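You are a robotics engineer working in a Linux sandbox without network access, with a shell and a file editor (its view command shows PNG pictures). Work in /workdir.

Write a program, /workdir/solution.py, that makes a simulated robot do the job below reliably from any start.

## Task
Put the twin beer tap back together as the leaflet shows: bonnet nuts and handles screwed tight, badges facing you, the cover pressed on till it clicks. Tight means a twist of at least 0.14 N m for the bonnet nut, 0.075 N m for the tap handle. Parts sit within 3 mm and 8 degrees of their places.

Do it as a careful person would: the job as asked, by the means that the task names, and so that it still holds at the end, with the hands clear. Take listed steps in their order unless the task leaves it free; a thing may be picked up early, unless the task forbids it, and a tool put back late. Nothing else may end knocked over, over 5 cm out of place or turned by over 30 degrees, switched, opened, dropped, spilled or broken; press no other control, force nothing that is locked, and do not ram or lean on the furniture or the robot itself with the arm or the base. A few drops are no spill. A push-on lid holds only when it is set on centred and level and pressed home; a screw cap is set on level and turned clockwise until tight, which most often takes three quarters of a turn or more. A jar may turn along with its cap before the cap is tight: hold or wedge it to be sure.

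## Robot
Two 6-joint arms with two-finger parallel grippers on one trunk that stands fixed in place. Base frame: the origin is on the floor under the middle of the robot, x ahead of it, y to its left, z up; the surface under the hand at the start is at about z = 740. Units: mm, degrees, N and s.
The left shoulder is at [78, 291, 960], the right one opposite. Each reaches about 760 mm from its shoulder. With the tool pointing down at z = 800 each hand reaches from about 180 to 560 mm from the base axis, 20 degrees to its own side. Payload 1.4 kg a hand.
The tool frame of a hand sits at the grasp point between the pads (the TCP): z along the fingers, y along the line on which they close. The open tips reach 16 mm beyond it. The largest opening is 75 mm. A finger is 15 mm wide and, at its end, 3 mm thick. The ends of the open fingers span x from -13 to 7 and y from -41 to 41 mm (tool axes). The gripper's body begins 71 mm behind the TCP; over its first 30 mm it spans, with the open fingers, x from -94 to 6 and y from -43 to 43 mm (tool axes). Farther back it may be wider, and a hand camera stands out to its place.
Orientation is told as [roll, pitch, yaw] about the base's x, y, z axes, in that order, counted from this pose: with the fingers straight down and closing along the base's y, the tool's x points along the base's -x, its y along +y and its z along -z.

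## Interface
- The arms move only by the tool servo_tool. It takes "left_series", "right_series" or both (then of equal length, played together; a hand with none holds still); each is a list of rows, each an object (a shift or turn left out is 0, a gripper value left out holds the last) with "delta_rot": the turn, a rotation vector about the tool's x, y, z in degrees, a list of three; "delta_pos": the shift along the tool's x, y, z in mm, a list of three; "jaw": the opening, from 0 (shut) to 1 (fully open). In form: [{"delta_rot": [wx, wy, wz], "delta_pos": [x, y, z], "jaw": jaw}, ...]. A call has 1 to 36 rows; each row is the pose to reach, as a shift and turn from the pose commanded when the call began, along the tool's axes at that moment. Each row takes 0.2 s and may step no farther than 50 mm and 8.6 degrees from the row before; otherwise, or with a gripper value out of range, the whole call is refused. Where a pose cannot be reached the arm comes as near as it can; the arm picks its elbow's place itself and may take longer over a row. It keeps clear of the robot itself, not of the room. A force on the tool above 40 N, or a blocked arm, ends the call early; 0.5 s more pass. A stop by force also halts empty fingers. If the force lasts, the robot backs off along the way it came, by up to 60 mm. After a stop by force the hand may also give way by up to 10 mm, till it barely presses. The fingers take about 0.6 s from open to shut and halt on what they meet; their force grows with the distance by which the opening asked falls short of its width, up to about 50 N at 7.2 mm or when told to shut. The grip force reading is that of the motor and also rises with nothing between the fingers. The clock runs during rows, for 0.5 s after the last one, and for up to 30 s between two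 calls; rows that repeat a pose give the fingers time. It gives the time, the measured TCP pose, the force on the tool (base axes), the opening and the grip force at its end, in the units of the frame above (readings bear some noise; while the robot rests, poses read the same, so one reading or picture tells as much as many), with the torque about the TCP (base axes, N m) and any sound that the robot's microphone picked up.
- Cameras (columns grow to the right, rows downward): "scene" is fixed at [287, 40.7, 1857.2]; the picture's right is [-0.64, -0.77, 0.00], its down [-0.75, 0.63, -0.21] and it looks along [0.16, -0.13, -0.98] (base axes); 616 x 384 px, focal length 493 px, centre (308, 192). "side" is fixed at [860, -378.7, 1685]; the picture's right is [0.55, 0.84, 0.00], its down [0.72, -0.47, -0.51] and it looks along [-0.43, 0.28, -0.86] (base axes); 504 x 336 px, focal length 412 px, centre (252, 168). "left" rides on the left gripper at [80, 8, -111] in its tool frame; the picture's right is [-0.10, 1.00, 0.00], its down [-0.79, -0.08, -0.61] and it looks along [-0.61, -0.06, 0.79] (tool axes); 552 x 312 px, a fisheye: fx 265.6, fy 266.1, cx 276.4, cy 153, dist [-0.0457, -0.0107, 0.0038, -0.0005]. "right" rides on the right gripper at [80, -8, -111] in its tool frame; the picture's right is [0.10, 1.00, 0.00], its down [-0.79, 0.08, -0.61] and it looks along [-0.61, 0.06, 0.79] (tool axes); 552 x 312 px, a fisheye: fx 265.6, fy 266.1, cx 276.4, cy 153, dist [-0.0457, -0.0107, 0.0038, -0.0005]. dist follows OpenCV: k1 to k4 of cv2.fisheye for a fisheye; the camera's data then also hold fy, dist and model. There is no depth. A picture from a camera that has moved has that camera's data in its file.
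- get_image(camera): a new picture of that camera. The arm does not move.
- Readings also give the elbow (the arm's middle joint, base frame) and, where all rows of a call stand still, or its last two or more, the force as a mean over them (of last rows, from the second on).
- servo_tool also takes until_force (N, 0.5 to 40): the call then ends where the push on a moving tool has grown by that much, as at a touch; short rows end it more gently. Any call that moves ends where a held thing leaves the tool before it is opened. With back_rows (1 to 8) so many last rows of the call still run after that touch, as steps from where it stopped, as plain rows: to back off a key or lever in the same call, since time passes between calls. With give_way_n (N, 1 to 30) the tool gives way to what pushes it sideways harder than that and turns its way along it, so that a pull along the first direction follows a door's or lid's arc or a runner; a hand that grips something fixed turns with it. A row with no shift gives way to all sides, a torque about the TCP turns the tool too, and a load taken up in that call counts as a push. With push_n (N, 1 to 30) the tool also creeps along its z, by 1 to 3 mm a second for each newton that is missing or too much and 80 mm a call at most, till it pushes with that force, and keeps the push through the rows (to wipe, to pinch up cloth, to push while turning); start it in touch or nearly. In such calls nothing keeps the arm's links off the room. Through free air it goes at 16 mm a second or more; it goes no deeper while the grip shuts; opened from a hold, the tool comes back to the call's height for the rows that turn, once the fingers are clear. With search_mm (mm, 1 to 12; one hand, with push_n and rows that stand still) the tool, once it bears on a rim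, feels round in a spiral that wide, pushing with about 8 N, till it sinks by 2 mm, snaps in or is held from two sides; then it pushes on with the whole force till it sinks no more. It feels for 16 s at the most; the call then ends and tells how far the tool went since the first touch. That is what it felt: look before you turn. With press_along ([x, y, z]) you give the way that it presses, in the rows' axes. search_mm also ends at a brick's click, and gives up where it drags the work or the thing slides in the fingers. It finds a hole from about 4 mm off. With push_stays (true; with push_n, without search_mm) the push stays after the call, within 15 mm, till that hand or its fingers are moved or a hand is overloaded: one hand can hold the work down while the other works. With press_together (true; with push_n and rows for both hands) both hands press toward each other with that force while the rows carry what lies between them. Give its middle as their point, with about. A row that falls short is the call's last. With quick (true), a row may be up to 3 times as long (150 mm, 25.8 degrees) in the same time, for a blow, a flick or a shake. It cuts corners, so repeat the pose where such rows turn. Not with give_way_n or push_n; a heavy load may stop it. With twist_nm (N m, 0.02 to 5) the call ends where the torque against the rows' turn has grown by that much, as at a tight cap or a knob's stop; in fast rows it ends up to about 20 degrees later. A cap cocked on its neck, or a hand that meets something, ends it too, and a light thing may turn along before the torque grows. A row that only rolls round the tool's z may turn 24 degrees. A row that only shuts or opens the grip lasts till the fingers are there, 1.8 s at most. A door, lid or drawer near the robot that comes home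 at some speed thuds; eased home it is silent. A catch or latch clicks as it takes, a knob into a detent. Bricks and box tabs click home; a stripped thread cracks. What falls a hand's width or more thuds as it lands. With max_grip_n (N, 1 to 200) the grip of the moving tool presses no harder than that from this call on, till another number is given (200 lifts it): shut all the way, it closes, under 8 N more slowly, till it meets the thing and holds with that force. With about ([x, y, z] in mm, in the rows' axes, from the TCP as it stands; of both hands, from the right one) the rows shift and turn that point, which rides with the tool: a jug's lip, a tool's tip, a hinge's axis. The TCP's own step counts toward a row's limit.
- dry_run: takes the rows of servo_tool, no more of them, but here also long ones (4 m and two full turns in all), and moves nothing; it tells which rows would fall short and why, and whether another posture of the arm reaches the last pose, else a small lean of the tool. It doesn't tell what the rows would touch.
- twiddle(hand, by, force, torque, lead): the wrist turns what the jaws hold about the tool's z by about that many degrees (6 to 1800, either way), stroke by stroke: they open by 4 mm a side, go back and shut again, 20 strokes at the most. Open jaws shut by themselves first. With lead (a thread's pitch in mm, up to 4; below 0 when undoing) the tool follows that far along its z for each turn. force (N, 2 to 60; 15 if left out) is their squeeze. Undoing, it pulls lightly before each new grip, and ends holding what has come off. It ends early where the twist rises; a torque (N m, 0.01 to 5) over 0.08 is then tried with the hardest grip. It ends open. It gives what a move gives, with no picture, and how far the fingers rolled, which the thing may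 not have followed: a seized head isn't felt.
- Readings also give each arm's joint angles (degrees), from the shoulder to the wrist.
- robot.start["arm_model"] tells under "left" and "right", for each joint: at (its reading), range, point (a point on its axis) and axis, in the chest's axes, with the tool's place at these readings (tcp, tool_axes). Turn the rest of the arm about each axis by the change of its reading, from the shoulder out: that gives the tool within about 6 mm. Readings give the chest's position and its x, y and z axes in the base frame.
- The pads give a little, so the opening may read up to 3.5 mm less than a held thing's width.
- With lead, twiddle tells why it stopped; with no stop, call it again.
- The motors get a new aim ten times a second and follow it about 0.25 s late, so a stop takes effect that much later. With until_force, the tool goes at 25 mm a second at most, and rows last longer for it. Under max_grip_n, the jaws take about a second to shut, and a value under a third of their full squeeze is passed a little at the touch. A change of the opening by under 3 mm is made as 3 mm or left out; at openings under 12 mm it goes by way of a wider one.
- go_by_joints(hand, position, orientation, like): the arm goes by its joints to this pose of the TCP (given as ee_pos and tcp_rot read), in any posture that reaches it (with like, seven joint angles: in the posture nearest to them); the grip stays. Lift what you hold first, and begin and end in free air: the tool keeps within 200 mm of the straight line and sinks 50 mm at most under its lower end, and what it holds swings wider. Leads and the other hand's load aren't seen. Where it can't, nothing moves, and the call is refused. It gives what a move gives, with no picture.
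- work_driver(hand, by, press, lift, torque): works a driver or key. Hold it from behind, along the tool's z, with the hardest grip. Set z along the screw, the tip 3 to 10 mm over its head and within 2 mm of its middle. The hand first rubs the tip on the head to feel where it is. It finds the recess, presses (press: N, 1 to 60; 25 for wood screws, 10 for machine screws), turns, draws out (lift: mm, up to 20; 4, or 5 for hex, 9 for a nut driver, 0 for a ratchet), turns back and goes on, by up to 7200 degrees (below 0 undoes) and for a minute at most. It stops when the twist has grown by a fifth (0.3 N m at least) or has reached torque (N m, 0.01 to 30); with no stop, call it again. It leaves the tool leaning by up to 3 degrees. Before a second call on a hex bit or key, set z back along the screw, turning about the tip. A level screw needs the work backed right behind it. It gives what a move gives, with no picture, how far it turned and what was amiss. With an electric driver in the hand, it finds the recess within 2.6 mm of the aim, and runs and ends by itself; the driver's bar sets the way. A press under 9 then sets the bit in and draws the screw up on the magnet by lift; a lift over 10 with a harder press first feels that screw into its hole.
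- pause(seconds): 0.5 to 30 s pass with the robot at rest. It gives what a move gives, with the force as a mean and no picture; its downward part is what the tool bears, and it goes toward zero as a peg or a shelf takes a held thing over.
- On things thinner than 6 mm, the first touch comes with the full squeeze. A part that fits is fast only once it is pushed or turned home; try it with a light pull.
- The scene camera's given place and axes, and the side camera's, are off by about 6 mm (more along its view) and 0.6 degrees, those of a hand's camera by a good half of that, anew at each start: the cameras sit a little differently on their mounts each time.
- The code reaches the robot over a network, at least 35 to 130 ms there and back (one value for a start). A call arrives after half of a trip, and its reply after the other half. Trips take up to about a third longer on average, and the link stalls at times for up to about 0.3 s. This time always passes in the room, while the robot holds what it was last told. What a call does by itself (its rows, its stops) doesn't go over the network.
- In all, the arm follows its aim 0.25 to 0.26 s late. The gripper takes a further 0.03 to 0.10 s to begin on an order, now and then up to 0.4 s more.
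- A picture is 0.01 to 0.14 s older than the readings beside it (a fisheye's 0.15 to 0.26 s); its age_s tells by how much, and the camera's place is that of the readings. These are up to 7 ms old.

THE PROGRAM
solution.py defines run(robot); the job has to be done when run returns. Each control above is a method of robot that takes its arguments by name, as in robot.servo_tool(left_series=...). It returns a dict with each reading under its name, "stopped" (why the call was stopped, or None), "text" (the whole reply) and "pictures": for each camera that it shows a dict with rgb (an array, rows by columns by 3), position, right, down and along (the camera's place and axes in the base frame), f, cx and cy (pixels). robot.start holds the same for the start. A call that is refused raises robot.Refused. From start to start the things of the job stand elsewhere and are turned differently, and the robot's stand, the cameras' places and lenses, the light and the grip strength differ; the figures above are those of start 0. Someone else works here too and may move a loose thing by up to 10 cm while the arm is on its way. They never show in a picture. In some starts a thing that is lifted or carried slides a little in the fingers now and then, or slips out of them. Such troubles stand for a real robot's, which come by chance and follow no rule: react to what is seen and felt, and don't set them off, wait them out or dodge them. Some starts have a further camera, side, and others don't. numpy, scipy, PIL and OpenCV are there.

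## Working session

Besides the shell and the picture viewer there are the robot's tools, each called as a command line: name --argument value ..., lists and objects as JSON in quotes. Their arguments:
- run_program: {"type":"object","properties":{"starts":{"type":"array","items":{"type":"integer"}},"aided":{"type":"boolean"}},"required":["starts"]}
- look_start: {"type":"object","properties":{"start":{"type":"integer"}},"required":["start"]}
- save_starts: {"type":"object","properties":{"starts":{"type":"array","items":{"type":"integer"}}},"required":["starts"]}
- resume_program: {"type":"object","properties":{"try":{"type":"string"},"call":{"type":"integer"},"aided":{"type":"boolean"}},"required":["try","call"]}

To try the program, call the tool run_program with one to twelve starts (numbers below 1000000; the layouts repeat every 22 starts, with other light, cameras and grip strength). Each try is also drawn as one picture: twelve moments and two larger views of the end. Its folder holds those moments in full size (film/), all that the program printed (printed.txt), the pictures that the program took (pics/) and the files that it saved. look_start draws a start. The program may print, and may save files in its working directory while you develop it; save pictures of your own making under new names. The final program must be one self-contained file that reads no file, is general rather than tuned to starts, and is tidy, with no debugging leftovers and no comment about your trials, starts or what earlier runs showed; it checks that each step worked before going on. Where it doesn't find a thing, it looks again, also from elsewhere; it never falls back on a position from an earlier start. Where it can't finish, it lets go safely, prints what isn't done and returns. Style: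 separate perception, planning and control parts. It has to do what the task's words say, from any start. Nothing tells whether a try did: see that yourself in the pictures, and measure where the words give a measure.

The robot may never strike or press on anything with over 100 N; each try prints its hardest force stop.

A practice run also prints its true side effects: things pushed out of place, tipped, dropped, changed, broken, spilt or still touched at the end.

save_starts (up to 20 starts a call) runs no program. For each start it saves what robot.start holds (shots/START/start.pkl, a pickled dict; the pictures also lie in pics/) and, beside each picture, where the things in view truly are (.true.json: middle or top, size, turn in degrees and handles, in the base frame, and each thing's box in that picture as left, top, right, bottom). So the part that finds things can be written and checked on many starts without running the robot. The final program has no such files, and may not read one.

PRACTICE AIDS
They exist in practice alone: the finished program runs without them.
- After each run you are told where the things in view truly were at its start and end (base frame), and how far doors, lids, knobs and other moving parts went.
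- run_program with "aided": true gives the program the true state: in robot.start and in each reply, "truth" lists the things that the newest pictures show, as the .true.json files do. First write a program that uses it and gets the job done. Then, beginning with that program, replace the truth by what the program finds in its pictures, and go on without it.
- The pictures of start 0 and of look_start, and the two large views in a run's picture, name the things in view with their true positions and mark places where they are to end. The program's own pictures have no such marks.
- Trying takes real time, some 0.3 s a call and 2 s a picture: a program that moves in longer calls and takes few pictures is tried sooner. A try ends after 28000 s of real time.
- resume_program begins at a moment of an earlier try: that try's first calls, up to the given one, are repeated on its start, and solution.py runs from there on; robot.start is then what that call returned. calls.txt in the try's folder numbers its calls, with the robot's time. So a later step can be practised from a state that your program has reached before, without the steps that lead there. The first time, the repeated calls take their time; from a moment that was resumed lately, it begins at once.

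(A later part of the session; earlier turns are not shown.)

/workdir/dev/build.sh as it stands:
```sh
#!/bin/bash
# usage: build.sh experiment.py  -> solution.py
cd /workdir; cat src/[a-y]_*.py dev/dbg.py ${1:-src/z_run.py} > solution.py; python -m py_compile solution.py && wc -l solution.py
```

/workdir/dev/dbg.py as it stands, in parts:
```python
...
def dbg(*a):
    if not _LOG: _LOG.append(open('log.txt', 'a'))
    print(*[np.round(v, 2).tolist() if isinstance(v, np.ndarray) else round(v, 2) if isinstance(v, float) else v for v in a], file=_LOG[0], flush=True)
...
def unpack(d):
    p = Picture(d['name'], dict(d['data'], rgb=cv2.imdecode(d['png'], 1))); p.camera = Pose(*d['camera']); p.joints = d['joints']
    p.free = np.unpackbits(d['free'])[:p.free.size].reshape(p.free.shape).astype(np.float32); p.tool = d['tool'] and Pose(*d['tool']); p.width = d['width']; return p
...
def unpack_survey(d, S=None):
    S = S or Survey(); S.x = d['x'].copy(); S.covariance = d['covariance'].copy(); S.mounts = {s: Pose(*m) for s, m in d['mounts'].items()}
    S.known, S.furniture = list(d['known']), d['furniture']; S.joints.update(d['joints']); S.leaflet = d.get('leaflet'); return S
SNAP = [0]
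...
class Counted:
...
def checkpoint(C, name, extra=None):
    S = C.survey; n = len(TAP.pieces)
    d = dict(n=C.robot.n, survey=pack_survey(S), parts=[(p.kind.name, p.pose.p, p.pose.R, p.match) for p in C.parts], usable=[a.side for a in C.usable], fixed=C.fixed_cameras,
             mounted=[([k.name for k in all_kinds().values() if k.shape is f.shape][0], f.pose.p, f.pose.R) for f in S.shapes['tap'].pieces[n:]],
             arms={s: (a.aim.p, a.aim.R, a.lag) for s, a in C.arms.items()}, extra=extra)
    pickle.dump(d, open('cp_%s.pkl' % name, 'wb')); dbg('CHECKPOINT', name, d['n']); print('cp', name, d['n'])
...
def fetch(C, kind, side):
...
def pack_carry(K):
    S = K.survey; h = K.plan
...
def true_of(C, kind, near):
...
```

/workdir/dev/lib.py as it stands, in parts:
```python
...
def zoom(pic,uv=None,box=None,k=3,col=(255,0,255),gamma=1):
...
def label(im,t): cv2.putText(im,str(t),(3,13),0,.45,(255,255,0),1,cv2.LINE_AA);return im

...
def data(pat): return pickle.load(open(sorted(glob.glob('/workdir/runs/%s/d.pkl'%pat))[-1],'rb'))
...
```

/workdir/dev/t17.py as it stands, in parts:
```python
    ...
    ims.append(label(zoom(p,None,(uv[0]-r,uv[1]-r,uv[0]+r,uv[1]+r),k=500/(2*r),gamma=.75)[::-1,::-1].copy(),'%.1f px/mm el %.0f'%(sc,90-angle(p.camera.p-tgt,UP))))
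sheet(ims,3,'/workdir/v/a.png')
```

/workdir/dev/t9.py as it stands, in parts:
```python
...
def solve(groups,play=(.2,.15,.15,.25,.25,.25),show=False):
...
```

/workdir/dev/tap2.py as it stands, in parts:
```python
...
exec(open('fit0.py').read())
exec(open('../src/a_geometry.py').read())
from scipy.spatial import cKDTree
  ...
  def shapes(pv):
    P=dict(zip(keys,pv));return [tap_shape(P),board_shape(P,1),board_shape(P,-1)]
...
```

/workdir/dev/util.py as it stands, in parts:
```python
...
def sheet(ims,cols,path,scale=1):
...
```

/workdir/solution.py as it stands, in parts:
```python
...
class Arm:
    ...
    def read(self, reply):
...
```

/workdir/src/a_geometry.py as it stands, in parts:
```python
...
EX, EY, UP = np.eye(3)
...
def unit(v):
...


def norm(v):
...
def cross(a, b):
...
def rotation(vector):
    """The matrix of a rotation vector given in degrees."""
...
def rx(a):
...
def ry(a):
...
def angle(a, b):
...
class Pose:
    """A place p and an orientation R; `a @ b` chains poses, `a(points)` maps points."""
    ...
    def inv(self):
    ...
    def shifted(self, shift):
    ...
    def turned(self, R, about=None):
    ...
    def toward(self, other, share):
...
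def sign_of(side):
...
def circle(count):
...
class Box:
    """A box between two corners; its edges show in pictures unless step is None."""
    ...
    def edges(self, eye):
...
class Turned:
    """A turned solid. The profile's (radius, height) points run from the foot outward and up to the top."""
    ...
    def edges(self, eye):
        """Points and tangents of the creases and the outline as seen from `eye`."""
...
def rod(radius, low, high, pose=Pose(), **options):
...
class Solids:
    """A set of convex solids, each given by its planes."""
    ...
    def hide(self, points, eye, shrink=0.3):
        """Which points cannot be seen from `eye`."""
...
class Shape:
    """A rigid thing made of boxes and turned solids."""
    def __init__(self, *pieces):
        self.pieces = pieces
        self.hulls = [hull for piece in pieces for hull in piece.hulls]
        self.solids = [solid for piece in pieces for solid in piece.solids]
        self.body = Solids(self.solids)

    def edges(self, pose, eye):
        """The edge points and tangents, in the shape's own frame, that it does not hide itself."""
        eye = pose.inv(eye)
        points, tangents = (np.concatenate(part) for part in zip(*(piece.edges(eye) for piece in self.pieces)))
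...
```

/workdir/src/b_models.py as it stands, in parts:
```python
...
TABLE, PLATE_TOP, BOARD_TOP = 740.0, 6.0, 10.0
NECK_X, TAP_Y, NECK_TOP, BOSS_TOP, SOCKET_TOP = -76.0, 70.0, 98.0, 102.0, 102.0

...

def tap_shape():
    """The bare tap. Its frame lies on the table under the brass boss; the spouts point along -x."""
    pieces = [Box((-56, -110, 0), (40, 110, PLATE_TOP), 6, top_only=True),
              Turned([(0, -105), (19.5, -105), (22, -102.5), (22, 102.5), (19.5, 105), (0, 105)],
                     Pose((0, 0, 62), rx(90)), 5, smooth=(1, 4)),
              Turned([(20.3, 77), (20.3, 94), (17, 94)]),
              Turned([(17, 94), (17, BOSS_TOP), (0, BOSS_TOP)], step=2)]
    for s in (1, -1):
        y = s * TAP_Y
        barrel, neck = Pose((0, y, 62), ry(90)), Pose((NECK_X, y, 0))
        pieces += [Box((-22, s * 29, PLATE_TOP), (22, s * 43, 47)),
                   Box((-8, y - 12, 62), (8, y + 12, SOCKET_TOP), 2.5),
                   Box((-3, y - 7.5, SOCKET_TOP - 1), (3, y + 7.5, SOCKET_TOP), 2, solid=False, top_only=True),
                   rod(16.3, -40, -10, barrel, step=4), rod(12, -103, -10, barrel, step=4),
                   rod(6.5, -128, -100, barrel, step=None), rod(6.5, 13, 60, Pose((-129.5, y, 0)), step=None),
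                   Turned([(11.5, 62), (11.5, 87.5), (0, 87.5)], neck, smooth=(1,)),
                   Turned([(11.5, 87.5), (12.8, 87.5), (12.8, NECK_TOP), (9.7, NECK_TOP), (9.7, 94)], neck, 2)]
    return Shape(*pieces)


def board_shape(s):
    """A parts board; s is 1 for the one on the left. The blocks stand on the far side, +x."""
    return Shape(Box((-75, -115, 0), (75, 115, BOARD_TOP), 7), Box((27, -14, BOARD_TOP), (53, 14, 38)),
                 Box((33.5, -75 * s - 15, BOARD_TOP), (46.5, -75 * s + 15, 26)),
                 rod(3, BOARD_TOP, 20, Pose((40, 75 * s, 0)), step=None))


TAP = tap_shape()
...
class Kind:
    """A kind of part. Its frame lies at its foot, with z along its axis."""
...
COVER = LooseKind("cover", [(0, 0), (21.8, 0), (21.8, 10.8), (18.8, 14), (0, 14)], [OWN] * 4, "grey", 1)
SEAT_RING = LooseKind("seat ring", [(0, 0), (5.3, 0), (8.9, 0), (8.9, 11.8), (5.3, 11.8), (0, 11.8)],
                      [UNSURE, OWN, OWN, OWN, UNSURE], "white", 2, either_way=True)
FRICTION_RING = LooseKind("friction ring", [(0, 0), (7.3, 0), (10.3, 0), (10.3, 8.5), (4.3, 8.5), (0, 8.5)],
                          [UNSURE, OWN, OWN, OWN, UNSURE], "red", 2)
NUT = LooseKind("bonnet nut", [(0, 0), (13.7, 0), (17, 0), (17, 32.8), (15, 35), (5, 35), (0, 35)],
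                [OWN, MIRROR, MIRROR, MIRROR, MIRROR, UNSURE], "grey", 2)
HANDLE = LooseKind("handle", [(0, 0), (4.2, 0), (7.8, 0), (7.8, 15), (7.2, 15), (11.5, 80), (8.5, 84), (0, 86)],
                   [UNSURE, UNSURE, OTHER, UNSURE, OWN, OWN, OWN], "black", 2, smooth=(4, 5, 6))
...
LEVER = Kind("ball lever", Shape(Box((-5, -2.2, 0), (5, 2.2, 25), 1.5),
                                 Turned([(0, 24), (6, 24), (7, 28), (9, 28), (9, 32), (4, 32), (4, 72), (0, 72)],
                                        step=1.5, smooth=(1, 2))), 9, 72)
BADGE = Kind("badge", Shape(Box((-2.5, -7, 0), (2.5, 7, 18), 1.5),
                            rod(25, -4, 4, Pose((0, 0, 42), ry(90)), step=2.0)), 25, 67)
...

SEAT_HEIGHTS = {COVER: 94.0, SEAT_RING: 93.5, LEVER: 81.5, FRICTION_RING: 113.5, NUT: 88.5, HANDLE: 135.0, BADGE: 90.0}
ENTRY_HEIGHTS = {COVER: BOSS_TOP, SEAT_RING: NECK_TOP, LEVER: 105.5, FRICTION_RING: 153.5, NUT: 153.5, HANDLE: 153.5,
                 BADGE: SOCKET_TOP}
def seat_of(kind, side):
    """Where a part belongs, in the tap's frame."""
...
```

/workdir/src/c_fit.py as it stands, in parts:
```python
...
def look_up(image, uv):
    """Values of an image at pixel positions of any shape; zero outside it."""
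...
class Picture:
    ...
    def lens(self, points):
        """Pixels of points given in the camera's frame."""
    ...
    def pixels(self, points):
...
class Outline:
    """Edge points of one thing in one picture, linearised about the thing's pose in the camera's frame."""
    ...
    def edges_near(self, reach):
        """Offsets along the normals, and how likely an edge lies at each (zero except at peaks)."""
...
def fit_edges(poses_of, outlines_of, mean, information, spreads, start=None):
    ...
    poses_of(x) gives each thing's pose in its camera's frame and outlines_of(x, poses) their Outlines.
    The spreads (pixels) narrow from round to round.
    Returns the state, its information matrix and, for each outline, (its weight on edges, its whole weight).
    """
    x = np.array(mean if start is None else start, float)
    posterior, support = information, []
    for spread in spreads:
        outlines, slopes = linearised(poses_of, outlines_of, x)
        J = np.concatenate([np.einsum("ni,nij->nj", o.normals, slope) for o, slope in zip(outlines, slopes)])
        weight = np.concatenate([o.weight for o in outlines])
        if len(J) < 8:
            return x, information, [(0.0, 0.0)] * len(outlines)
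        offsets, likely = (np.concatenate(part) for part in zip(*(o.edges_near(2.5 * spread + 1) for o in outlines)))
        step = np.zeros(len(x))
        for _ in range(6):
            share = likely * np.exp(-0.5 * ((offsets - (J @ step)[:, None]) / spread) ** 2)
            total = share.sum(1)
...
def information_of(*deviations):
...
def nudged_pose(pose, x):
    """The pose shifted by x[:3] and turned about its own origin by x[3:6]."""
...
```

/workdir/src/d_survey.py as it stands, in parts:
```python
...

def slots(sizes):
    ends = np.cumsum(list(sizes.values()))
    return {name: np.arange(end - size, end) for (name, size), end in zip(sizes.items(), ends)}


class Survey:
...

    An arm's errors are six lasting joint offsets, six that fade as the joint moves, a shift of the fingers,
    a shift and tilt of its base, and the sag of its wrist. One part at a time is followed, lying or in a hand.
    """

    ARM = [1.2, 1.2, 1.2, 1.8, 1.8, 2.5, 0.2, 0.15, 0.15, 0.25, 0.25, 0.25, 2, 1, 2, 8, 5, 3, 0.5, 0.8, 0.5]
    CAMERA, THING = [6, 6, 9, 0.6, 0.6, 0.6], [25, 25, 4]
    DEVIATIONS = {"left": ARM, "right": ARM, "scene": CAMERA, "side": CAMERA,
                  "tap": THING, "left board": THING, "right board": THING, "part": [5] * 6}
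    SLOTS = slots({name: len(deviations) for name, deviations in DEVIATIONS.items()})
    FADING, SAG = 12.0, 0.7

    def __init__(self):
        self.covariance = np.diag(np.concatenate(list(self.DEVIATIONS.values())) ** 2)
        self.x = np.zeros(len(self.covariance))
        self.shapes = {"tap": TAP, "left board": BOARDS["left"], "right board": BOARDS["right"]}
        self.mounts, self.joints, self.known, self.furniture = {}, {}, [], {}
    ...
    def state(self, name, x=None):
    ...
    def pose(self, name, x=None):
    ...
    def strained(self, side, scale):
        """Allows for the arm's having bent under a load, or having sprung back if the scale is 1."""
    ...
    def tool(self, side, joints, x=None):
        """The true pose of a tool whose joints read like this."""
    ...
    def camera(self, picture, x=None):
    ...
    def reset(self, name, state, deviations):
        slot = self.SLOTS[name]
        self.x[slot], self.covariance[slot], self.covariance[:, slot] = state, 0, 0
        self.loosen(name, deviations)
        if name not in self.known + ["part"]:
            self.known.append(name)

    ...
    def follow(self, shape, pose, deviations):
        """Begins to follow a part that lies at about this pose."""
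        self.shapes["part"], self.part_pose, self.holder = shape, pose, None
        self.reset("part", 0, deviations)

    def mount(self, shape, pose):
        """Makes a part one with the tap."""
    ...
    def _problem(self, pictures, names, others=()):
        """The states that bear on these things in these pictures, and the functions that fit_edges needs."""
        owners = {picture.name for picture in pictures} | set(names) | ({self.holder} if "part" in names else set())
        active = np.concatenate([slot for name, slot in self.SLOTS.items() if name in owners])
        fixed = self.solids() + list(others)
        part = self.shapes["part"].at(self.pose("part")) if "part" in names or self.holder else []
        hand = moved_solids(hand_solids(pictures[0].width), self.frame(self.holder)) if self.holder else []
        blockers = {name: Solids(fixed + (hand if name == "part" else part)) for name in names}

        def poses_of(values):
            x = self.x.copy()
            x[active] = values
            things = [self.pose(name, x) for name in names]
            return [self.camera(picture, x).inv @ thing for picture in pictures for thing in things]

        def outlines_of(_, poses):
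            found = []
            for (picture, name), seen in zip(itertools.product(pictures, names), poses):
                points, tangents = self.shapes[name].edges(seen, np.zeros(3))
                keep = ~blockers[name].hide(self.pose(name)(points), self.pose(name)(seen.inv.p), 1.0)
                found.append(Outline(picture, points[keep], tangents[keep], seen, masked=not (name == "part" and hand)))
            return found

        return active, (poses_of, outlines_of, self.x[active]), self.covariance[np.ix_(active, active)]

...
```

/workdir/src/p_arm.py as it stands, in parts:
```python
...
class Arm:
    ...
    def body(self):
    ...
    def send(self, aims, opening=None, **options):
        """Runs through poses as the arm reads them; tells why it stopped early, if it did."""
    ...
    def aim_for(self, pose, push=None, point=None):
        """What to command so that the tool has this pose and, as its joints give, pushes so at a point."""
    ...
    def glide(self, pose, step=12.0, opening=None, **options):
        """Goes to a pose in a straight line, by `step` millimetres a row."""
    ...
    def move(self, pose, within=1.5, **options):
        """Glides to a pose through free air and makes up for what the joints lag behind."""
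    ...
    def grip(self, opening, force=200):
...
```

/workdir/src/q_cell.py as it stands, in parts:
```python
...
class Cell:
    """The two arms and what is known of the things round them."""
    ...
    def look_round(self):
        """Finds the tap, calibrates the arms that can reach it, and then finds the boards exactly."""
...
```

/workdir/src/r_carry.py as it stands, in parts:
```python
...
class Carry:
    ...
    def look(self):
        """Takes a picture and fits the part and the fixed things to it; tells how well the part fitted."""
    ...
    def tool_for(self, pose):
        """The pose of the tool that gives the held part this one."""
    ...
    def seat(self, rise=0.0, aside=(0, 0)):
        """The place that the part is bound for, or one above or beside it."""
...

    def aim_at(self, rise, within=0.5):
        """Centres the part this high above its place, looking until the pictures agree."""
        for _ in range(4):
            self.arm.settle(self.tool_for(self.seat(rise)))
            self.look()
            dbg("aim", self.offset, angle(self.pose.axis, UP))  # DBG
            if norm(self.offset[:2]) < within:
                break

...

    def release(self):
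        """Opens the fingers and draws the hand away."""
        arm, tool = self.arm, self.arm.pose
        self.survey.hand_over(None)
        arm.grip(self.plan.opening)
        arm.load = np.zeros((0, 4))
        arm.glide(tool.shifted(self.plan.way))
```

resume_program --try "022_start9" --call 40

```text
start 9: the program ran to its end; ended at 199 s after 98 calls; force stops 0; side effects: none; picture: runs/032_start9/film.png
truly, at the start (base frame, mm): seat ring middle [361.0, 114.0, 756.0], turned -138.0 degrees; ball lever middle [456.0, 220.0, 788.0], turned -85.0 degrees; friction ring middle [472.0, 282.0, 754.0], turned 9.0 degrees; beer badge middle [462.0, 146.0, 783.0], turned -85.0 degrees; seat ring middle [391.0, -152.0, 746.0], turned 114.0 degrees; ball lever middle [537.0, -275.0, 788.0], turned -90.0 degrees; friction ring middle [653.0, -230.0, 744.0], turned 69.0 degrees; water badge middle [537.0, -200.0, 783.0], turned -90.0 degrees; bonnet nut middle [544.0, 221.0, 757.0], turned 155.0 degrees; tap handle middle [332.0, 355.0, 755.0], turned 43.0 degrees; bonnet nut middle [653.0, -327.0, 757.0], turned 28.0 degrees; tap handle middle [369.0, -221.0, 751.0], turned -159.0 degrees; manifold cover middle [385.0, 41.0, 747.0], turned -131.0 degrees; parts board middle [416.0, 217.0, 759.0], turned -85.0 degrees; parts board middle [497.0, -275.0, 759.0], turned -90.0 degrees
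truly, at the end (base frame, mm): seat ring middle [361.0, 114.0, 756.0], turned -138.0 degrees; ball lever middle [456.0, 220.0, 788.0], turned -85.0 degrees; friction ring middle [472.0, 282.0, 754.0], turned 9.0 degrees; beer badge middle [462.0, 146.0, 783.0], turned -85.0 degrees; seat ring middle [391.0, -152.0, 746.0], turned 114.0 degrees; ball lever middle [537.0, -275.0, 788.0], turned -90.0 degrees; friction ring middle [653.0, -230.0, 744.0], turned 69.0 degrees; water badge middle [537.0, -200.0, 783.0], turned -90.0 degrees; bonnet nut middle [544.0, 221.0, 757.0], turned 155.0 degrees; tap handle middle [332.0, 355.0, 755.0], turned 43.0 degrees; bonnet nut middle [653.0, -327.0, 757.0], turned 28.0 degrees; tap handle middle [369.0, -221.0, 751.0], turned -159.0 degrees; manifold cover middle [385.0, 41.0, 747.0], turned -131.0 degrees; parts board middle [416.0, 217.0, 759.0], turned -85.0 degrees; parts board middle [497.0, -275.0, 759.0], turned -90.0 degrees
```

```bash
cd /workdir; cat > dev/t18.py <<'E'
from lib import *
D,sv,_=data(sys.argv[1]);S=unpack_survey(sv);ims=[];tap=S.pose('tap')
for k in map(int,sys.argv[2].split(',')):
    tgt,d=D[k];p=unpack(d);uv=p.pixels(tap((-40,0,70)));uv=(uv+p.pixels(tgt))/2
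    pts=tap(TAP.edges(tap,p.camera.p)[0]);box=(uv[0]-130,uv[1]-95,uv[0]+130,uv[1]+95)
    im=zoom(p,None,box,k=3,gamma=.7)
    for a in (p.pixels(pts)-np.array(box[:2]).astype(int))*3+1:
        if abs(a).max()<1e4:cv2.circle(im,tuple(np.round(a).astype(int)),1,(0,255,255),-1)
    ims.append(label(im[::-1,::-1].copy(),k))
sheet(ims,2,'/workdir/v/a.png')
E
cd dev; python t18.py 032* 0,3,10,14
```

```text
(no output)
```

View /workdir/v/a.png

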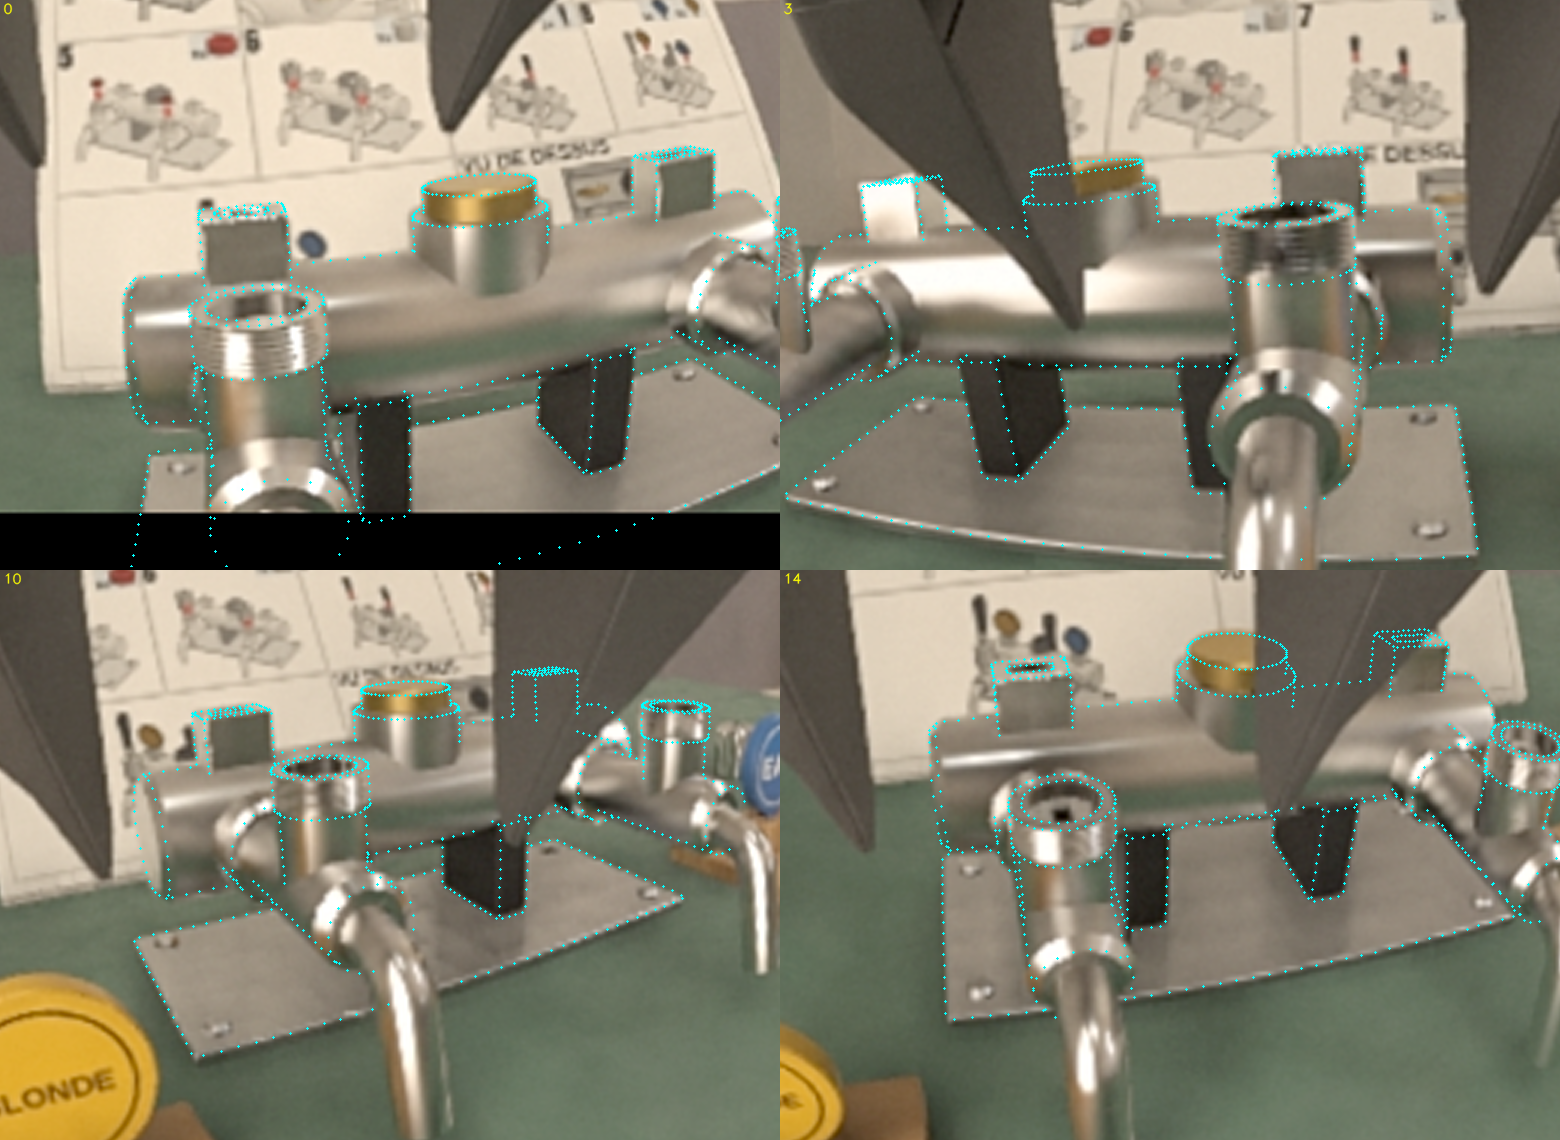

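```bash
cd /workdir; cat > dev/t19.py <<'E'
from lib import *
P=dict(px0=-56,px1=40,pyh=110,ptop=6,zc=62,mr=22,mh=105,mch=2.5,br=20.3,bsh=94,br2=17,btop=102,qx=22,qy0=29,qy1=43,sx=8,sy=12,stop=102,slx=3,sly=7.5,cr=16.3,cx=-40,cch=1.5,ar=12.5,aend=-104,ach=3,nx=-76,nr=11.5,nb=87.5,nbr=12.8,bore=9.5,spr=6.5,spx=-129.5,spz=13)
def shape(P):
    g=type('g',(),P)
    pieces=[Box((g.px0,-g.pyh,0),(g.px1,g.pyh,g.ptop),6,top_only=True),
      Turned([(0,-g.mh),(g.mr-g.mch,-g.mh),(g.mr,g.mch-g.mh),(g.mr,g.mh-g.mch),(g.mr-g.mch,g.mh),(0,g.mh)],Pose((0,0,g.zc),rx(90)),5,smooth=(1,4)),
      Turned([(g.br,77),(g.br,g.bsh),(g.br2,g.bsh)]),Turned([(g.br2,g.bsh),(g.br2,g.btop),(0,g.btop)],step=2)]
    for s in(1,-1):
        y=s*70;barrel,neck=Pose((0,y,g.zc),ry(90)),Pose((g.nx,y,0))
        pieces+=[Box((-g.qx,s*g.qy0,g.ptop),(g.qx,s*g.qy1,47)),Box((-g.sx,y-g.sy,62),(g.sx,y+g.sy,g.stop),2.5),
          Box((-g.slx,y-g.sly,g.stop-1),(g.slx,y+g.sly,g.stop),2,solid=False,top_only=True),
          Turned([(0,g.cx),(g.cr-g.cch,g.cx),(g.cr,g.cx+g.cch),(g.cr,-10),(0,-10)],barrel,4,smooth=(1,)),
          Turned([(0,g.aend),(g.ar-g.ach,g.aend),(g.ar,g.aend+g.ach),(g.ar,-10),(0,-10)],barrel,3),
          rod(g.spr,-128,-100,barrel,step=None),rod(g.spr,g.spz,48,Pose((g.spx,y,0)),step=4),
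          Turned([(g.nr,62),(g.nr,g.nb),(0,g.nb)],neck,smooth=(1,)),
          Turned([(g.nr,g.nb),(g.nbr,g.nb),(g.nbr,98),(g.bore,98),(g.bore,94)],neck,2)]
    return Shape(*pieces)
pics=[]
for r in('031*','032*'):
    D,sv,parts=data(r);S=unpack_survey(sv);tap=S.pose('tap')
    for t,d in D:
        p=unpack(d);p.seen=p.camera.inv@tap;p.seen0=p.seen;p.set=r+p.name;pics.append(p)
names=list(P)
def raw(sh,eye): return [np.concatenate(x) for x in zip(*(q.edges(eye) for q in sh.pieces))]
for spread in(1.6,1.3,1.0,.8,.8,.7):
    base=shape(P);nud=[shape({**P,n:P[n]+1e-4}) for n in names]
    H=np.eye(len(names))/4;b=np.zeros(len(names));keepers=[];sup=[]
    for p in pics:
        eye=p.seen.inv.p;pts,tan=raw(base,eye);vis=~base.body.hide(pts,eye)&(look_up(p.free,p.lens(p.seen(pts)))>.9)
        dP=[]
        for sh in nud:
            q=raw(sh,eye)[0];dP.append((q-pts)[vis]/1e-4 if q.shape==pts.shape else np.zeros((vis.sum(),3)))
        o=Outline(p,pts[vis],tan[vis],p.seen)
        if len(o.uv)<100:continue
        Jc=np.einsum('ni,nij->nj',o.normals,o.jacobian);Jp=np.einsum('ni,kni->nk',Jc[:,:3]@p.seen.R,np.array(dP))
        off,lk=o.edges_near(2.5*spread+1);step=np.zeros(6);pri=information_of([5]*3,[1]*3)
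        for _ in range(6):
            sh_=lk*np.exp(-.5*((off-(Jc@step)[:,None])/spread)**2);tot=sh_.sum(1);found=tot/(tot+.15);w=found*o.weight/spread**2/3
            A=pri+Jc.T@(Jc*w[:,None]);tg=(sh_*off).sum(1)/(tot+1e-9);step=np.linalg.solve(A,Jc.T@(w*tg))
        Bm=Jc.T@(Jp*w[:,None]);H+=Jp.T@(Jp*w[:,None])-Bm.T@np.linalg.solve(A,Bm);b+=Jp.T@(w*(tg-Jc@step));keepers.append((p,step,np.linalg.solve(A,Bm)));sup.append((found@o.weight)/o.weight.sum())
    dp=1.5*np.linalg.solve(H,b)
    for p,step,G in keepers:p.seen=nudged_pose(p.seen,step-G@dp)
    for n,d in zip(names,dp):P[n]+=d
    print(spread,round(np.mean(sup),3),{n:round(float(P[n]),1) for n in names},flush=True)
print(dict(zip(names,np.sqrt(np.diag(np.linalg.inv(H))).round(2).tolist())))
for st in sorted({p.set for p in pics}):
    d=np.array([p.seen.inv.p-p.seen0.inv.p for p in pics if p.set==st]);print(st,d.mean(0),d.std(0))
sh=shape(P);ims=[]
for p in pics[48:][[0,3,10,14][0]::7][:4]:
    uv=p.lens(p.seen((-60,50*sign_of(p.name),70)));box=np.array((uv[0]-130,uv[1]-95,uv[0]+130,uv[1]+95)).astype(int)
    ims.append(zoom(p,p.lens(p.seen(sh.edges(p.seen,np.zeros(3))[0])),box,k=3,gamma=.7,col=(0,255,255))[::-1,::-1].copy())
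sheet(ims,2,'/workdir/v/a.png')
E
cd dev; time python t19.py
```

```text
1.6 0.727 {'px0': -55.6, 'px1': 39.4, 'pyh': 110.1, 'ptop': 5.0, 'zc': 61.9, 'mr': 22.8, 'mh': 104.6, 'mch': 2.4, 'br': 21.4, 'bsh': 95.2, 'br2': 17.0, 'btop': 102.7, 'qx': 20.4, 'qy0': 29.0, 'qy1': 43.8, 'sx': 8.6, 'sy': 11.6, 'stop': 101.9, 'slx': 3.6, 'sly': 6.9, 'cr': 16.6, 'cx': -39.0, 'cch': 0.6, 'ar': 13.0, 'aend': -102.5, 'ach': 3.1, 'nx': -75.5, 'nr': 11.7, 'nb': 88.4, 'nbr': 12.6, 'bore': 9.6, 'spr': 6.1, 'spx': -128.6, 'spz': 15.1}
1.3 0.716 {'px0': -55.7, 'px1': 39.7, 'pyh': 110.2, 'ptop': 5.0, 'zc': 61.8, 'mr': 23.4, 'mh': 104.9, 'mch': 3.3, 'br': 21.7, 'bsh': 95.3, 'br2': 17.0, 'btop': 102.8, 'qx': 20.1, 'qy0': 28.7, 'qy1': 43.7, 'sx': 8.7, 'sy': 11.6, 'stop': 101.9, 'slx': 3.6, 'sly': 6.7, 'cr': 16.8, 'cx': -38.7, 'cch': 0.6, 'ar': 13.4, 'aend': -101.2, 'ach': 3.3, 'nx': -75.2, 'nr': 11.9, 'nb': 88.4, 'nbr': 12.7, 'bore': 9.5, 'spr': 6.0, 'spx': -127.9, 'spz': 14.5}
1.0 0.683 {'px0': -55.9, 'px1': 39.9, 'pyh': 110.1, 'ptop': 5.2, 'zc': 61.7, 'mr': 23.7, 'mh': 105.1, 'mch': 3.9, 'br': 21.7, 'bsh': 95.4, 'br2': 17.1, 'btop': 102.9, 'qx': 20.0, 'qy0': 28.6, 'qy1': 43.7, 'sx': 8.7, 'sy': 11.6, 'stop': 102.1, 'slx': 3.5, 'sly': 6.7, 'cr': 17.1, 'cx': -38.8, 'cch': 1.2, 'ar': 13.4, 'aend': -101.1, 'ach': 3.2, 'nx': -75.1, 'nr': 12.1, 'nb': 88.5, 'nbr': 12.8, 'bore': 9.4, 'spr': 6.0, 'spx': -127.7, 'spz': 14.6}
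0.8 0.647 {'px0': -55.9, 'px1': 40.0, 'pyh': 110.1, 'ptop': 5.3, 'zc': 61.8, 'mr': 23.8, 'mh': 105.1, 'mch': 3.9, 'br': 21.7, 'bsh': 95.6, 'br2': 17.2, 'btop': 102.9, 'qx': 20.0, 'qy0': 28.5, 'qy1': 43.7, 'sx': 8.8, 'sy': 11.6, 'stop': 102.3, 'slx': 3.5, 'sly': 6.7, 'cr': 17.5, 'cx': -39.3, 'cch': 2.7, 'ar': 13.4, 'aend': -101.0, 'ach': 3.2, 'nx': -75.0, 'nr': 12.2, 'nb': 88.5, 'nbr': 12.8, 'bore': 9.4, 'spr': 6.0, 'spx': -127.5, 'spz': 14.6}
0.8 0.651 {'px0': -55.9, 'px1': 40.0, 'pyh': 110.1, 'ptop': 5.4, 'zc': 61.8, 'mr': 23.8, 'mh': 105.0, 'mch': 3.9, 'br': 21.7, 'bsh': 95.6, 'br2': 17.2, 'btop': 102.8, 'qx': 20.0, 'qy0': 28.5, 'qy1': 43.7, 'sx': 8.8, 'sy': 11.6, 'stop': 102.3, 'slx': 3.5, 'sly': 6.6, 'cr': 17.6, 'cx': -39.3, 'cch': 2.6, 'ar': 13.4, 'aend': -101.0, 'ach': 3.2, 'nx': -75.0, 'nr': 12.2, 'nb': 88.5, 'nbr': 12.8, 'bore': 9.4, 'spr': 6.0, 'spx': -127.3, 'spz': 14.6}
0.7 0.628 {'px0': -55.9, 'px1': 40.0, 'pyh': 110.0, 'ptop': 5.4, 'zc': 61.8, 'mr': 23.8, 'mh': 105.1, 'mch': 3.9, 'br': 21.7, 'bsh': 95.6, 'br2': 17.3, 'btop': 102.7, 'qx': 20.1, 'qy0': 28.5, 'qy1': 43.7, 'sx': 8.9, 'sy': 11.6, 'stop': 102.3, 'slx': 3.4, 'sly': 6.6, 'cr': 17.6, 'cx': -39.2, 'cch': 2.6, 'ar': 13.4, 'aend': -101.0, 'ach': 3.2, 'nx': -75.0, 'nr': 12.3, 'nb': 88.5, 'nbr': 12.8, 'bore': 9.4, 'spr': 6.0, 'spx': -127.2, 'spz': 14.6}
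{'px0': 0.07, 'px1': 0.15, 'pyh': 0.07, 'ptop': 0.07, 'zc': 0.03, 'mr': 0.03, 'mh': 0.09, 'mch': 0.1, 'br': 0.04, 'bsh': 0.05, 'br2': 0.04, 'btop': 0.04, 'qx': 0.07, 'qy0': 0.04, 'qy1': 0.05, 'sx': 0.04, 'sy': 0.03, 'stop': 0.04, 'slx': 0.06, 'sly': 0.08, 'cr': 0.03, 'cx': 0.25, 'cch': 0.25, 'ar': 0.01, 'aend': 0.06, 'ach': 0.03, 'nx': 0.05, 'nr': 0.02, 'nb': 0.03, 'nbr': 0.02, 'bore': 0.02, 'spr': 0.04, 'spx': 0.08, 'spz': 0.15}
031*left [ 0.9  -0.01  0.81] [0.94 0.4  0.39]
031*right [0.96 0.07 0.46] [0.77 0.45 0.61]
032*left [0.25 0.07 1.14] [0.73 0.62 0.55]
032*right [ 0.71 -0.42  0.68] [0.94 0.92 0.45]
real	0m36.831s
user	0m36.042s
sys	0m0.654s
```

```bash
cd /workdir; python - <<'E'
s=open('src/b_models.py').read()
a=s.index('def tap_shape');b=s.index('def board_shape')
s=s[:a]+'''def tap_shape():
    """The bare tap. Its frame lies on the table under the brass boss; the spouts point along -x."""
    pieces = [Box((-56, -110, 0), (40, 110, PLATE_TOP - 0.4), 6, top_only=True),
              Turned([(0, -105), (19.9, -105), (23.8, -101), (23.8, 101), (19.9, 105), (0, 105)],
                     Pose((0, 0, 61.8), rx(90)), 5, smooth=(1, 4)),
              Turned([(21.7, 77), (21.7, 95.7), (17.2, 95.7)]),
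              Turned([(17.2, 95.7), (17.2, BOSS_TOP), (0, BOSS_TOP)], step=2)]
    for s in (1, -1):
        y = s * TAP_Y
        barrel, neck = Pose((0, y, 61.8), ry(90)), Pose((NECK_X, y, 0))
        pieces += [Box((-20, s * 28.5, PLATE_TOP - 0.4), (20, s * 43.7, 47)),
                   Box((-8.9, y - 11.6, 62), (8.9, y + 11.6, SOCKET_TOP), 2.5),
                   Box((-3.4, y - 6.6, SOCKET_TOP - 1), (3.4, y + 6.6, SOCKET_TOP), 2, solid=False, top_only=True),
                   Turned([(0, -39.2), (15, -39.2), (17.6, -36.6), (17.6, -10), (0, -10)], barrel, 4, smooth=(1,)),
                   Turned([(0, -101), (10.2, -101), (13.4, -97.8), (13.4, -10), (0, -10)], barrel, 3),
                   rod(6.5, -133, -100, barrel, step=None), rod(6, 14.6, 50, Pose((-127.2, y, 0)), step=4),
                   Turned([(12.3, 62), (12.3, 88.5), (0, 88.5)], neck, smooth=(1,)),
                   Turned([(12.3, 88.5), (12.8, 88.5), (12.8, NECK_TOP), (9.4, NECK_TOP), (9.4, 95)], neck, 2)]
    return Shape(*pieces)


'''+s[b:]
s=s.replace("-76.0, 70.0, 98.0, 102.0, 102.0","-75.0, 70.0, 98.0, 102.8, 102.2")
s=s.replace("COVER: 94.0, SEAT_RING: 93.5, LEVER: 81.5, FRICTION_RING: 113.5","COVER: 96.0, SEAT_RING: 95.0, LEVER: 83.0, FRICTION_RING: 115.0").replace("LEVER: 105.5, FRICTION_RING: 153.5, NUT: 153.5, HANDLE: 153.5","LEVER: 107.0, FRICTION_RING: 155.0, NUT: 155.0, HANDLE: 155.0")
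open('src/b_models.py','w').write(s)
s=open('src/d_survey.py').read()
s=s.replace('"part": [5] * 6}','"part": [5] * 6, "part size": [0.015]}')
s=s.replace("""        self.reset("part", 0, deviations)
""","""        self.reset("part", 0, deviations)
        self.reset("part size", 0, self.DEVIATIONS["part size"])
""")
s=s.replace('''if name not in self.known + ["part"]:''','''if name not in self.known + ["part", "part size"]:''')
s=s.replace('''({self.holder} if "part" in names else set())''','''({self.holder, "part size"} if "part" in names else set())''')
s=s.replace('''            return [self.camera(picture, x).inv @ thing for picture in pictures for thing in things]
''','''            sizes = [1 + self.state("part size", x)[0] * (name == "part") for name in names]
            return [shrunk(self.camera(picture, x).inv @ thing, size, self.shapes[name].middle)
                    for picture in pictures for name, thing, size in zip(names, things, sizes)]
''')
s=s.replace('''def slots(sizes):''','''def shrunk(seen, size, middle):
    """The pose, in a camera's frame, at which a model looks like a thing that is `size` times as large."""
    return seen.shifted(seen(middle) * (1 / size - 1))


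def slots(sizes):''')
open('src/d_survey.py','w').write(s)
s=open('src/a_geometry.py').read()
s=s.replace("""        self.body = Solids(self.solids)

    def edges""","""        self.body = Solids(self.solids)
        corners = np.concatenate(self.hulls)
        self.middle = (corners.min(0) + corners.max(0)) / 2

    def edges""")
open('src/a_geometry.py','w').write(s)
E
grep -n "neck\b" src/b_models.py | head; sed -n 1,60p runs/023_start3/log.txt | cut -c1-200 | tail -30; grep -i -E "click|sound|thud" runs/*/log.txt | head; tail -22 runs/023_start3/solution.py
```

```text
24:        barrel, neck = Pose((0, y, 61.8), ry(90)), Pose((NECK_X, y, 0))
31:                   Turned([(12.3, 62), (12.3, 88.5), (0, 88.5)], neck, smooth=(1,)),
32:                   Turned([(12.3, 88.5), (12.8, 88.5), (12.8, NECK_TOP), (9.4, NECK_TOP), (9.4, 95)], neck, 2)]
  send l 7 to [529.1, -5.4, 868.6] err [-0.3, -0.0, 1.5] [-0.0, 0.0, 0.3] F [-0.1, -0.9, 0.7] T [0.02, 0.02, 0.07] w 42.7 50.8  
improve left doubt 1.7 ['tap', 'left board', 'right board', 'part'] [[273.0, 477.0], [0.0, 0.0], [36.0, 66.0], [126.0, 181.0]]
snap 5 {'tap': 0.5725316503171117, 'right board': 0.5448615418507234, 'part': 0.6933094293820112}
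aim [0.51, -1.99, 15.53] 0.3
  send l 7 to [527.3, -3.7, 863.7] err [-0.8, 0.8, -1.5] [0.2, 0.2, 0.3] F [6.4, -5.3, 0.7] T [0.05, 0.05, 0.01] w 42.7 50.8  
  send l 7 to [529.2, -6.7, 870.7] err [0.7, -1.2, 2.6] [-0.0, -0.1, 0.3] F [-0.2, 0.1, 1.7] T [-0.07, -0.04, 0.05] w 42.7 50.7  
  send l 7 to [526.3, -3.5, 861.5] err [-1.0, -0.1, -2.6] [0.2, 0.3, 0.2] F [4.0, -2.7, 0.1] T [0.05, 0.04, 0.01] w 42.7 50.6  
  send l 7 to [528.7, -4.8, 870.3] err [-0.2, -0.3, 1.0] [0.3, 0.1, 0.3] F [2.5, -1.8, 0.6] T [0.01, 0.04, 0.02] w 42.7 51.0  
improve left doubt 1.7 ['tap', 'left board', 'right board', 'part'] [[272.0, 480.0], [0.0, 0.0], [35.0, 66.0], [126.0, 181.0]]
snap 6 {'tap': 0.5676512591665808, 'right board': 0.5354138187262341, 'part': 0.6943249653207595}
aim [0.67, -0.22, 17.32] 0.27
  send l 7 to [527.0, -3.2, 865.4] err [-1.0, 1.2, -0.3] [0.3, 0.1, 0.2] F [-4.0, 1.7, -0.2] T [0.07, -0.01, 0.04] w 42.7 50.7  
  send l 7 to [528.3, -5.4, 868.7] err [-0.5, 0.4, 1.7] [0.3, 0.1, 0.3] F [-1.7, 0.7, 1.1] T [0.03, 0.01, 0.06] w 42.7 50.8  
  send l 7 to [526.6, -2.9, 862.6] err [-1.9, 2.1, -2.5] [0.2, 0.4, 0.3] F [5.4, -3.9, -0.3] T [0.06, 0.04, 0.07] w 42.7 50.8  
  send l 7 to [528.7, -6.4, 871.0] err [-1.2, 0.4, 1.7] [0.3, -0.0, 0.3] F [0.8, -0.9, 0.4] T [0.04, 0.01, 0.05] w 42.7 51.3  
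improve left doubt 1.9 ['tap', 'left board', 'right board', 'part'] [[275.0, 475.0], [0.0, 0.0], [36.0, 67.0], [132.0, 181.0]]
snap 7 {'tap': 0.5794182563978967, 'right board': 0.5475505995373398, 'part': 0.7276230112980513}
aim [0.8, -1.96, 18.61] 0.43
  send l 7 to [528.4, -3.8, 865.5] err [-0.6, 1.1, 0.5] [0.4, -0.1, 0.5] F [-2.0, 1.8, 0.6] T [0.0, 0.0, 0.04] w 42.7 51.0  
  send l 7 to [529.1, -5.1, 868.7] err [0.7, 0.7, 2.5] [0.3, -0.1, 0.2] F [-2.4, 1.0, 0.4] T [0.04, 0.03, 0.07] w 42.7 51.1  
  send l 7 to [526.0, -4.7, 862.5] err [-1.2, 0.5, -1.7] [0.2, 0.2, 0.1] F [4.3, -3.7, 0.4] T [0.0, 0.02, 0.05] w 42.7 50.8  
  send l 7 to [528.3, -3.8, 867.7] err [-0.8, 1.2, -0.7] [0.2, 0.1, 0.3] F [2.0, -1.7, -0.1] T [0.02, 0.07, 0.04] w 42.7 50.9  
improve left doubt 1.7 ['tap', 'left board', 'right board', 'part'] [[271.0, 482.0], [0.0, 0.0], [34.0, 65.0], [125.0, 181.0]]
snap 8 {'tap': 0.5609880934748238, 'right board': 0.5293151145989667, 'part': 0.6874036684125303}
aim [0.48, 1.12, 14.49] 0.1
  send l 10 to [529.0, -4.6, 868.5] err [0.6, 1.4, 18.2] [0.2, -0.1, 0.6] F [-5.5, 3.1, 0.9] T [-0.01, 0.01, 0.01] w 42.7 50.9 {'until_force': 4.0} stopped in row 2 (left hand): the force on the tool 
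lower [1.35, -0.03, 15.91] stopped in row 2 (left hand): the force on the tool changed by as much as was asked; the commanded pose now lies on the row's line, as far along as the tool got
improve left doubt 1.2 ['tap', 'left board', 'right board', 'part'] [[269.0, 478.0], [0.0, 0.0], [35.0, 64.0], [129.0, 181.0]]
snap 9 {'tap': 0.5627923322977216, 'right board': 0.5405408326641397, 'part': 0.7105105139460282}
offset [1.76, 0.12, 16.29]
def fetch(C, kind, side):
    S = C.survey; tap = S.pose('tap')
    while True:
        c = sorted([p for p in C.parts if p.kind is kind], key=lambda p: -p.match)[:2 if side == 'left' and kind is not COVER else 1]
        part, pics = C.inspect(max(c, key=lambda p: tap.inv(p.middle)[1] * sign_of(side)))
        if part: break
    goal = Part(kind, tap @ seat_of(kind, side)); best = []
    for arm in C.usable:
        R = Reach(S, arm.side, Room(S.solids() + C.clutter(part)))
        best.append(cheapest_pair(R.holds(part, 45, kind in LOOSE_KINDS), R.holds(goal, ENTRY_HEIGHTS[kind] - SEAT_HEIGHTS[kind] + 15, flips=False)))
    cost, pick, place = min(best, key=lambda v: v[0]); dbg('plan', cost, pick.side, angle(pick.tool.axis, -UP), angle(place.tool.axis, -UP), pick.opening, pick.way)
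    K = Carry(C, part, pick); K.take(pics); K.bring(place); return K
def run(robot):
    C=restore(robot,'022_start3/cp_a.pkl');S=C.survey
    K=fetch(C,COVER,'left');a=K.arm
    K.aim_at(14);K.lower(-3);K.look();dbg('offset',K.offset)
    for F in(8,16,24,30):
        a.send([a.aim_for(K.tool_for(K.seat(K.offset[2] if F==8 else z)),-F*UP,K.pose.p)]*4)
        if F==8:z=K.offset[2]+2
        K.look();dbg('offset',F,K.offset)
    a.glide(K.tool_for(K.seat(K.offset[2])));K.release();K.look();dbg('offset',K.offset)
    S.mount(COVER.shape,seat_of(COVER,'left'));checkpoint(C,'b')
```

```bash
cd /workdir; python - <<'E'
s=open('src/r_carry.py').read()
a=s.index('    def aim_at');b=s.index('    def release')
s=s[:a]+'''    def station(self, rise, ahead=0.0, tilt=0.0, across=0.0):
        """The part's pose near its place; `ahead` is away from the hand's camera, and a tilt lowers the near edge."""
        onward = unit(-self.plan.tool.R[:, 0] * [1, 1, 0] + self.plan.tool.axis * [1, 1, 0])
        sideways = cross(UP, onward)
        return self.seat(rise, (ahead * onward + across * sideways)[:2]).turned(rotation(-tilt * sideways))

    def hover(self, pose, within=0.8):
        """Holds the part at a pose in free air, looking until the pictures agree."""
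        for _ in range(3):
            self.arm.move(self.tool_for(pose), 1.5)
            self.look()
            if norm((self.pose.p - pose.p) * [1, 1, 0.4]) < within:
                break

    def stroke(self, keys, **options):
        """Runs through (rows, pose of the part, downward push) in one go."""
        aims = [self.arm.aim]
        for rows, pose, push in keys:
            start, goal = aims[-1], self.arm.aim_for(self.tool_for(pose), -push * UP, pose.p)
            aims += [start.toward(goal, (k + 1) / rows) for k in range(rows)]
        stopped = self.arm.send(aims[1:], **options)
        self.survey.strained(self.arm.side, 2)
        return stopped

'''+s[b:]
open('src/r_carry.py','w').write(s)
s=open('dev/dbg.py').read()
s+='''
def rep(K, tag=''):
    C = K.cell; t = true_of(C, K.kind if K.kind is not BADGE else Kind('badge', None, 0, 0), K.pose.p); f = unit((K.station(0, 1).p - K.station(0).p)); B = np.array([f, cross(UP, f), UP])
    mid = K.pose((0, 0, K.kind.height / 2))
    dbg('T', tag, (B @ K.offset).round(1), 'F', (B @ K.arm.force).round(0), 'tilt', round(angle(K.pose.axis, UP)), 'snap', SNAP[0], 'est', mid.round(1), 'true', t['centre'], t.get('size'), 'e-t', t['centre'] and (B @ (mid - t['centre'])).round(1), 'size %.3f' % C.survey.state('part size')[0])
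'''
open('dev/dbg.py','w').write(s)
E
cat > dev/x3.py <<'E'
def run(robot):
    C=Cell(Counted(robot));S=C.survey;C.look_round();checkpoint(C,'a')
    K=fetch(C,COVER,'left');a=K.arm;rep(K,'brought');checkpoint(C,'b',pack_carry(K))
    K.hover(K.station(12,-2,5));rep(K,'hover')
    K.stroke([(4,K.station(6,-2,5),2),(4,K.station(4,2,5),3),(5,K.station(0,1,0),4),(3,K.station(0),4)]);K.look();rep(K,'on')
    K.release();K.look();rep(K,'released');checkpoint(C,'c',pack_carry(K))
    dbg(list(a.reply), a.reply['text'])
    a.grip(0);tool=K.plan.tool;top=K.seat(14).p;tip=np.array([1,0,16.3]);down=Pose(top-tool.R@tip,tool.R)
    a.move(down.shifted(8*UP),1);K.look();a.move(down.shifted(4*UP),1);a.glide(down.shifted(-1*UP),2)
    for F in(4,8,12,16,20,25,30,35):
        a.send([a.aim_for(down,-F*UP,top)]*3);S.strained(a.side,1+F/6);K.look();rep(K,F);dbg('tip',a.pose(tip)-top)
    a.glide(down.shifted(30*UP));S.strained(a.side,1);K.look();rep(K,'end')
    S.mount(COVER.shape,seat_of(COVER,'left'));checkpoint(C,'d')
E
dev/build.sh dev/x3.py
```

```text
1992 solution.py
```

run_program --starts '[3]' --aided true

```text
start 3: the program ran to its end; ended at 130 s after 102 calls; force stops 1, the hardest at 47 N; side effects: none; picture: runs/033_start3/film.png
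truly, at the start (base frame, mm): seat ring middle [608.0, 162.0, 746.0], turned 105.0 degrees; ball lever middle [498.0, 267.0, 788.0], turned -91.0 degrees; friction ring middle [347.0, 169.0, 744.0], turned 82.0 degrees; beer badge middle [496.0, 192.0, 783.0], turned -91.0 degrees; seat ring middle [327.0, 22.0, 746.0], turned 138.0 degrees; ball lever middle [417.0, -335.0, 788.0], turned -115.0 degrees; friction ring middle [586.0, -77.0, 744.0], turned 100.0 degrees; water badge middle [450.0, -267.0, 783.0], turned -115.0 degrees; bonnet nut middle [365.0, 105.0, 757.0], turned 31.0 degrees; tap handle middle [303.0, 207.0, 751.0], turned -25.0 degrees; bonnet nut middle [407.0, -107.0, 757.0], turned -2.0 degrees; tap handle middle [301.0, -265.0, 756.0], turned -140.0 degrees; manifold cover middle [262.0, -84.0, 747.0], turned -165.0 degrees; parts board middle [458.0, 267.0, 759.0], turned -91.0 degrees; parts board middle [381.0, -317.0, 759.0], turned -115.0 degrees
truly, at the end (base frame, mm): seat ring middle [608.0, 162.0, 746.0], turned 105.0 degrees; ball lever middle [498.0, 267.0, 788.0], turned -91.0 degrees; friction ring middle [347.0, 169.0, 744.0], turned 82.0 degrees; beer badge middle [496.0, 192.0, 783.0], turned -91.0 degrees; seat ring middle [327.0, 22.0, 746.0], turned 138.0 degrees; ball lever middle [417.0, -335.0, 788.0], turned -115.0 degrees; friction ring middle [586.0, -77.0, 744.0], turned 100.0 degrees; water badge middle [450.0, -267.0, 783.0], turned -115.0 degrees; bonnet nut middle [365.0, 105.0, 757.0], turned 31.0 degrees; tap handle middle [303.0, 207.0, 751.0], turned -25.0 degrees; bonnet nut middle [407.0, -107.0, 757.0], turned -2.0 degrees; tap handle middle [301.0, -265.0, 756.0], turned -140.0 degrees; manifold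 cover middle [532.0, -10.0, 843.0], turned -116.0 degrees; leaflet middle [797.0, -82.0, 873.0], turned -88.0 degrees; parts board middle [458.0, 267.0, 759.0], turned -91.0 degrees; parts board middle [381.0, -317.0, 759.0], turned -115.0 degrees
cp a 44
cp b 63
cp c 78
cp d 102
```

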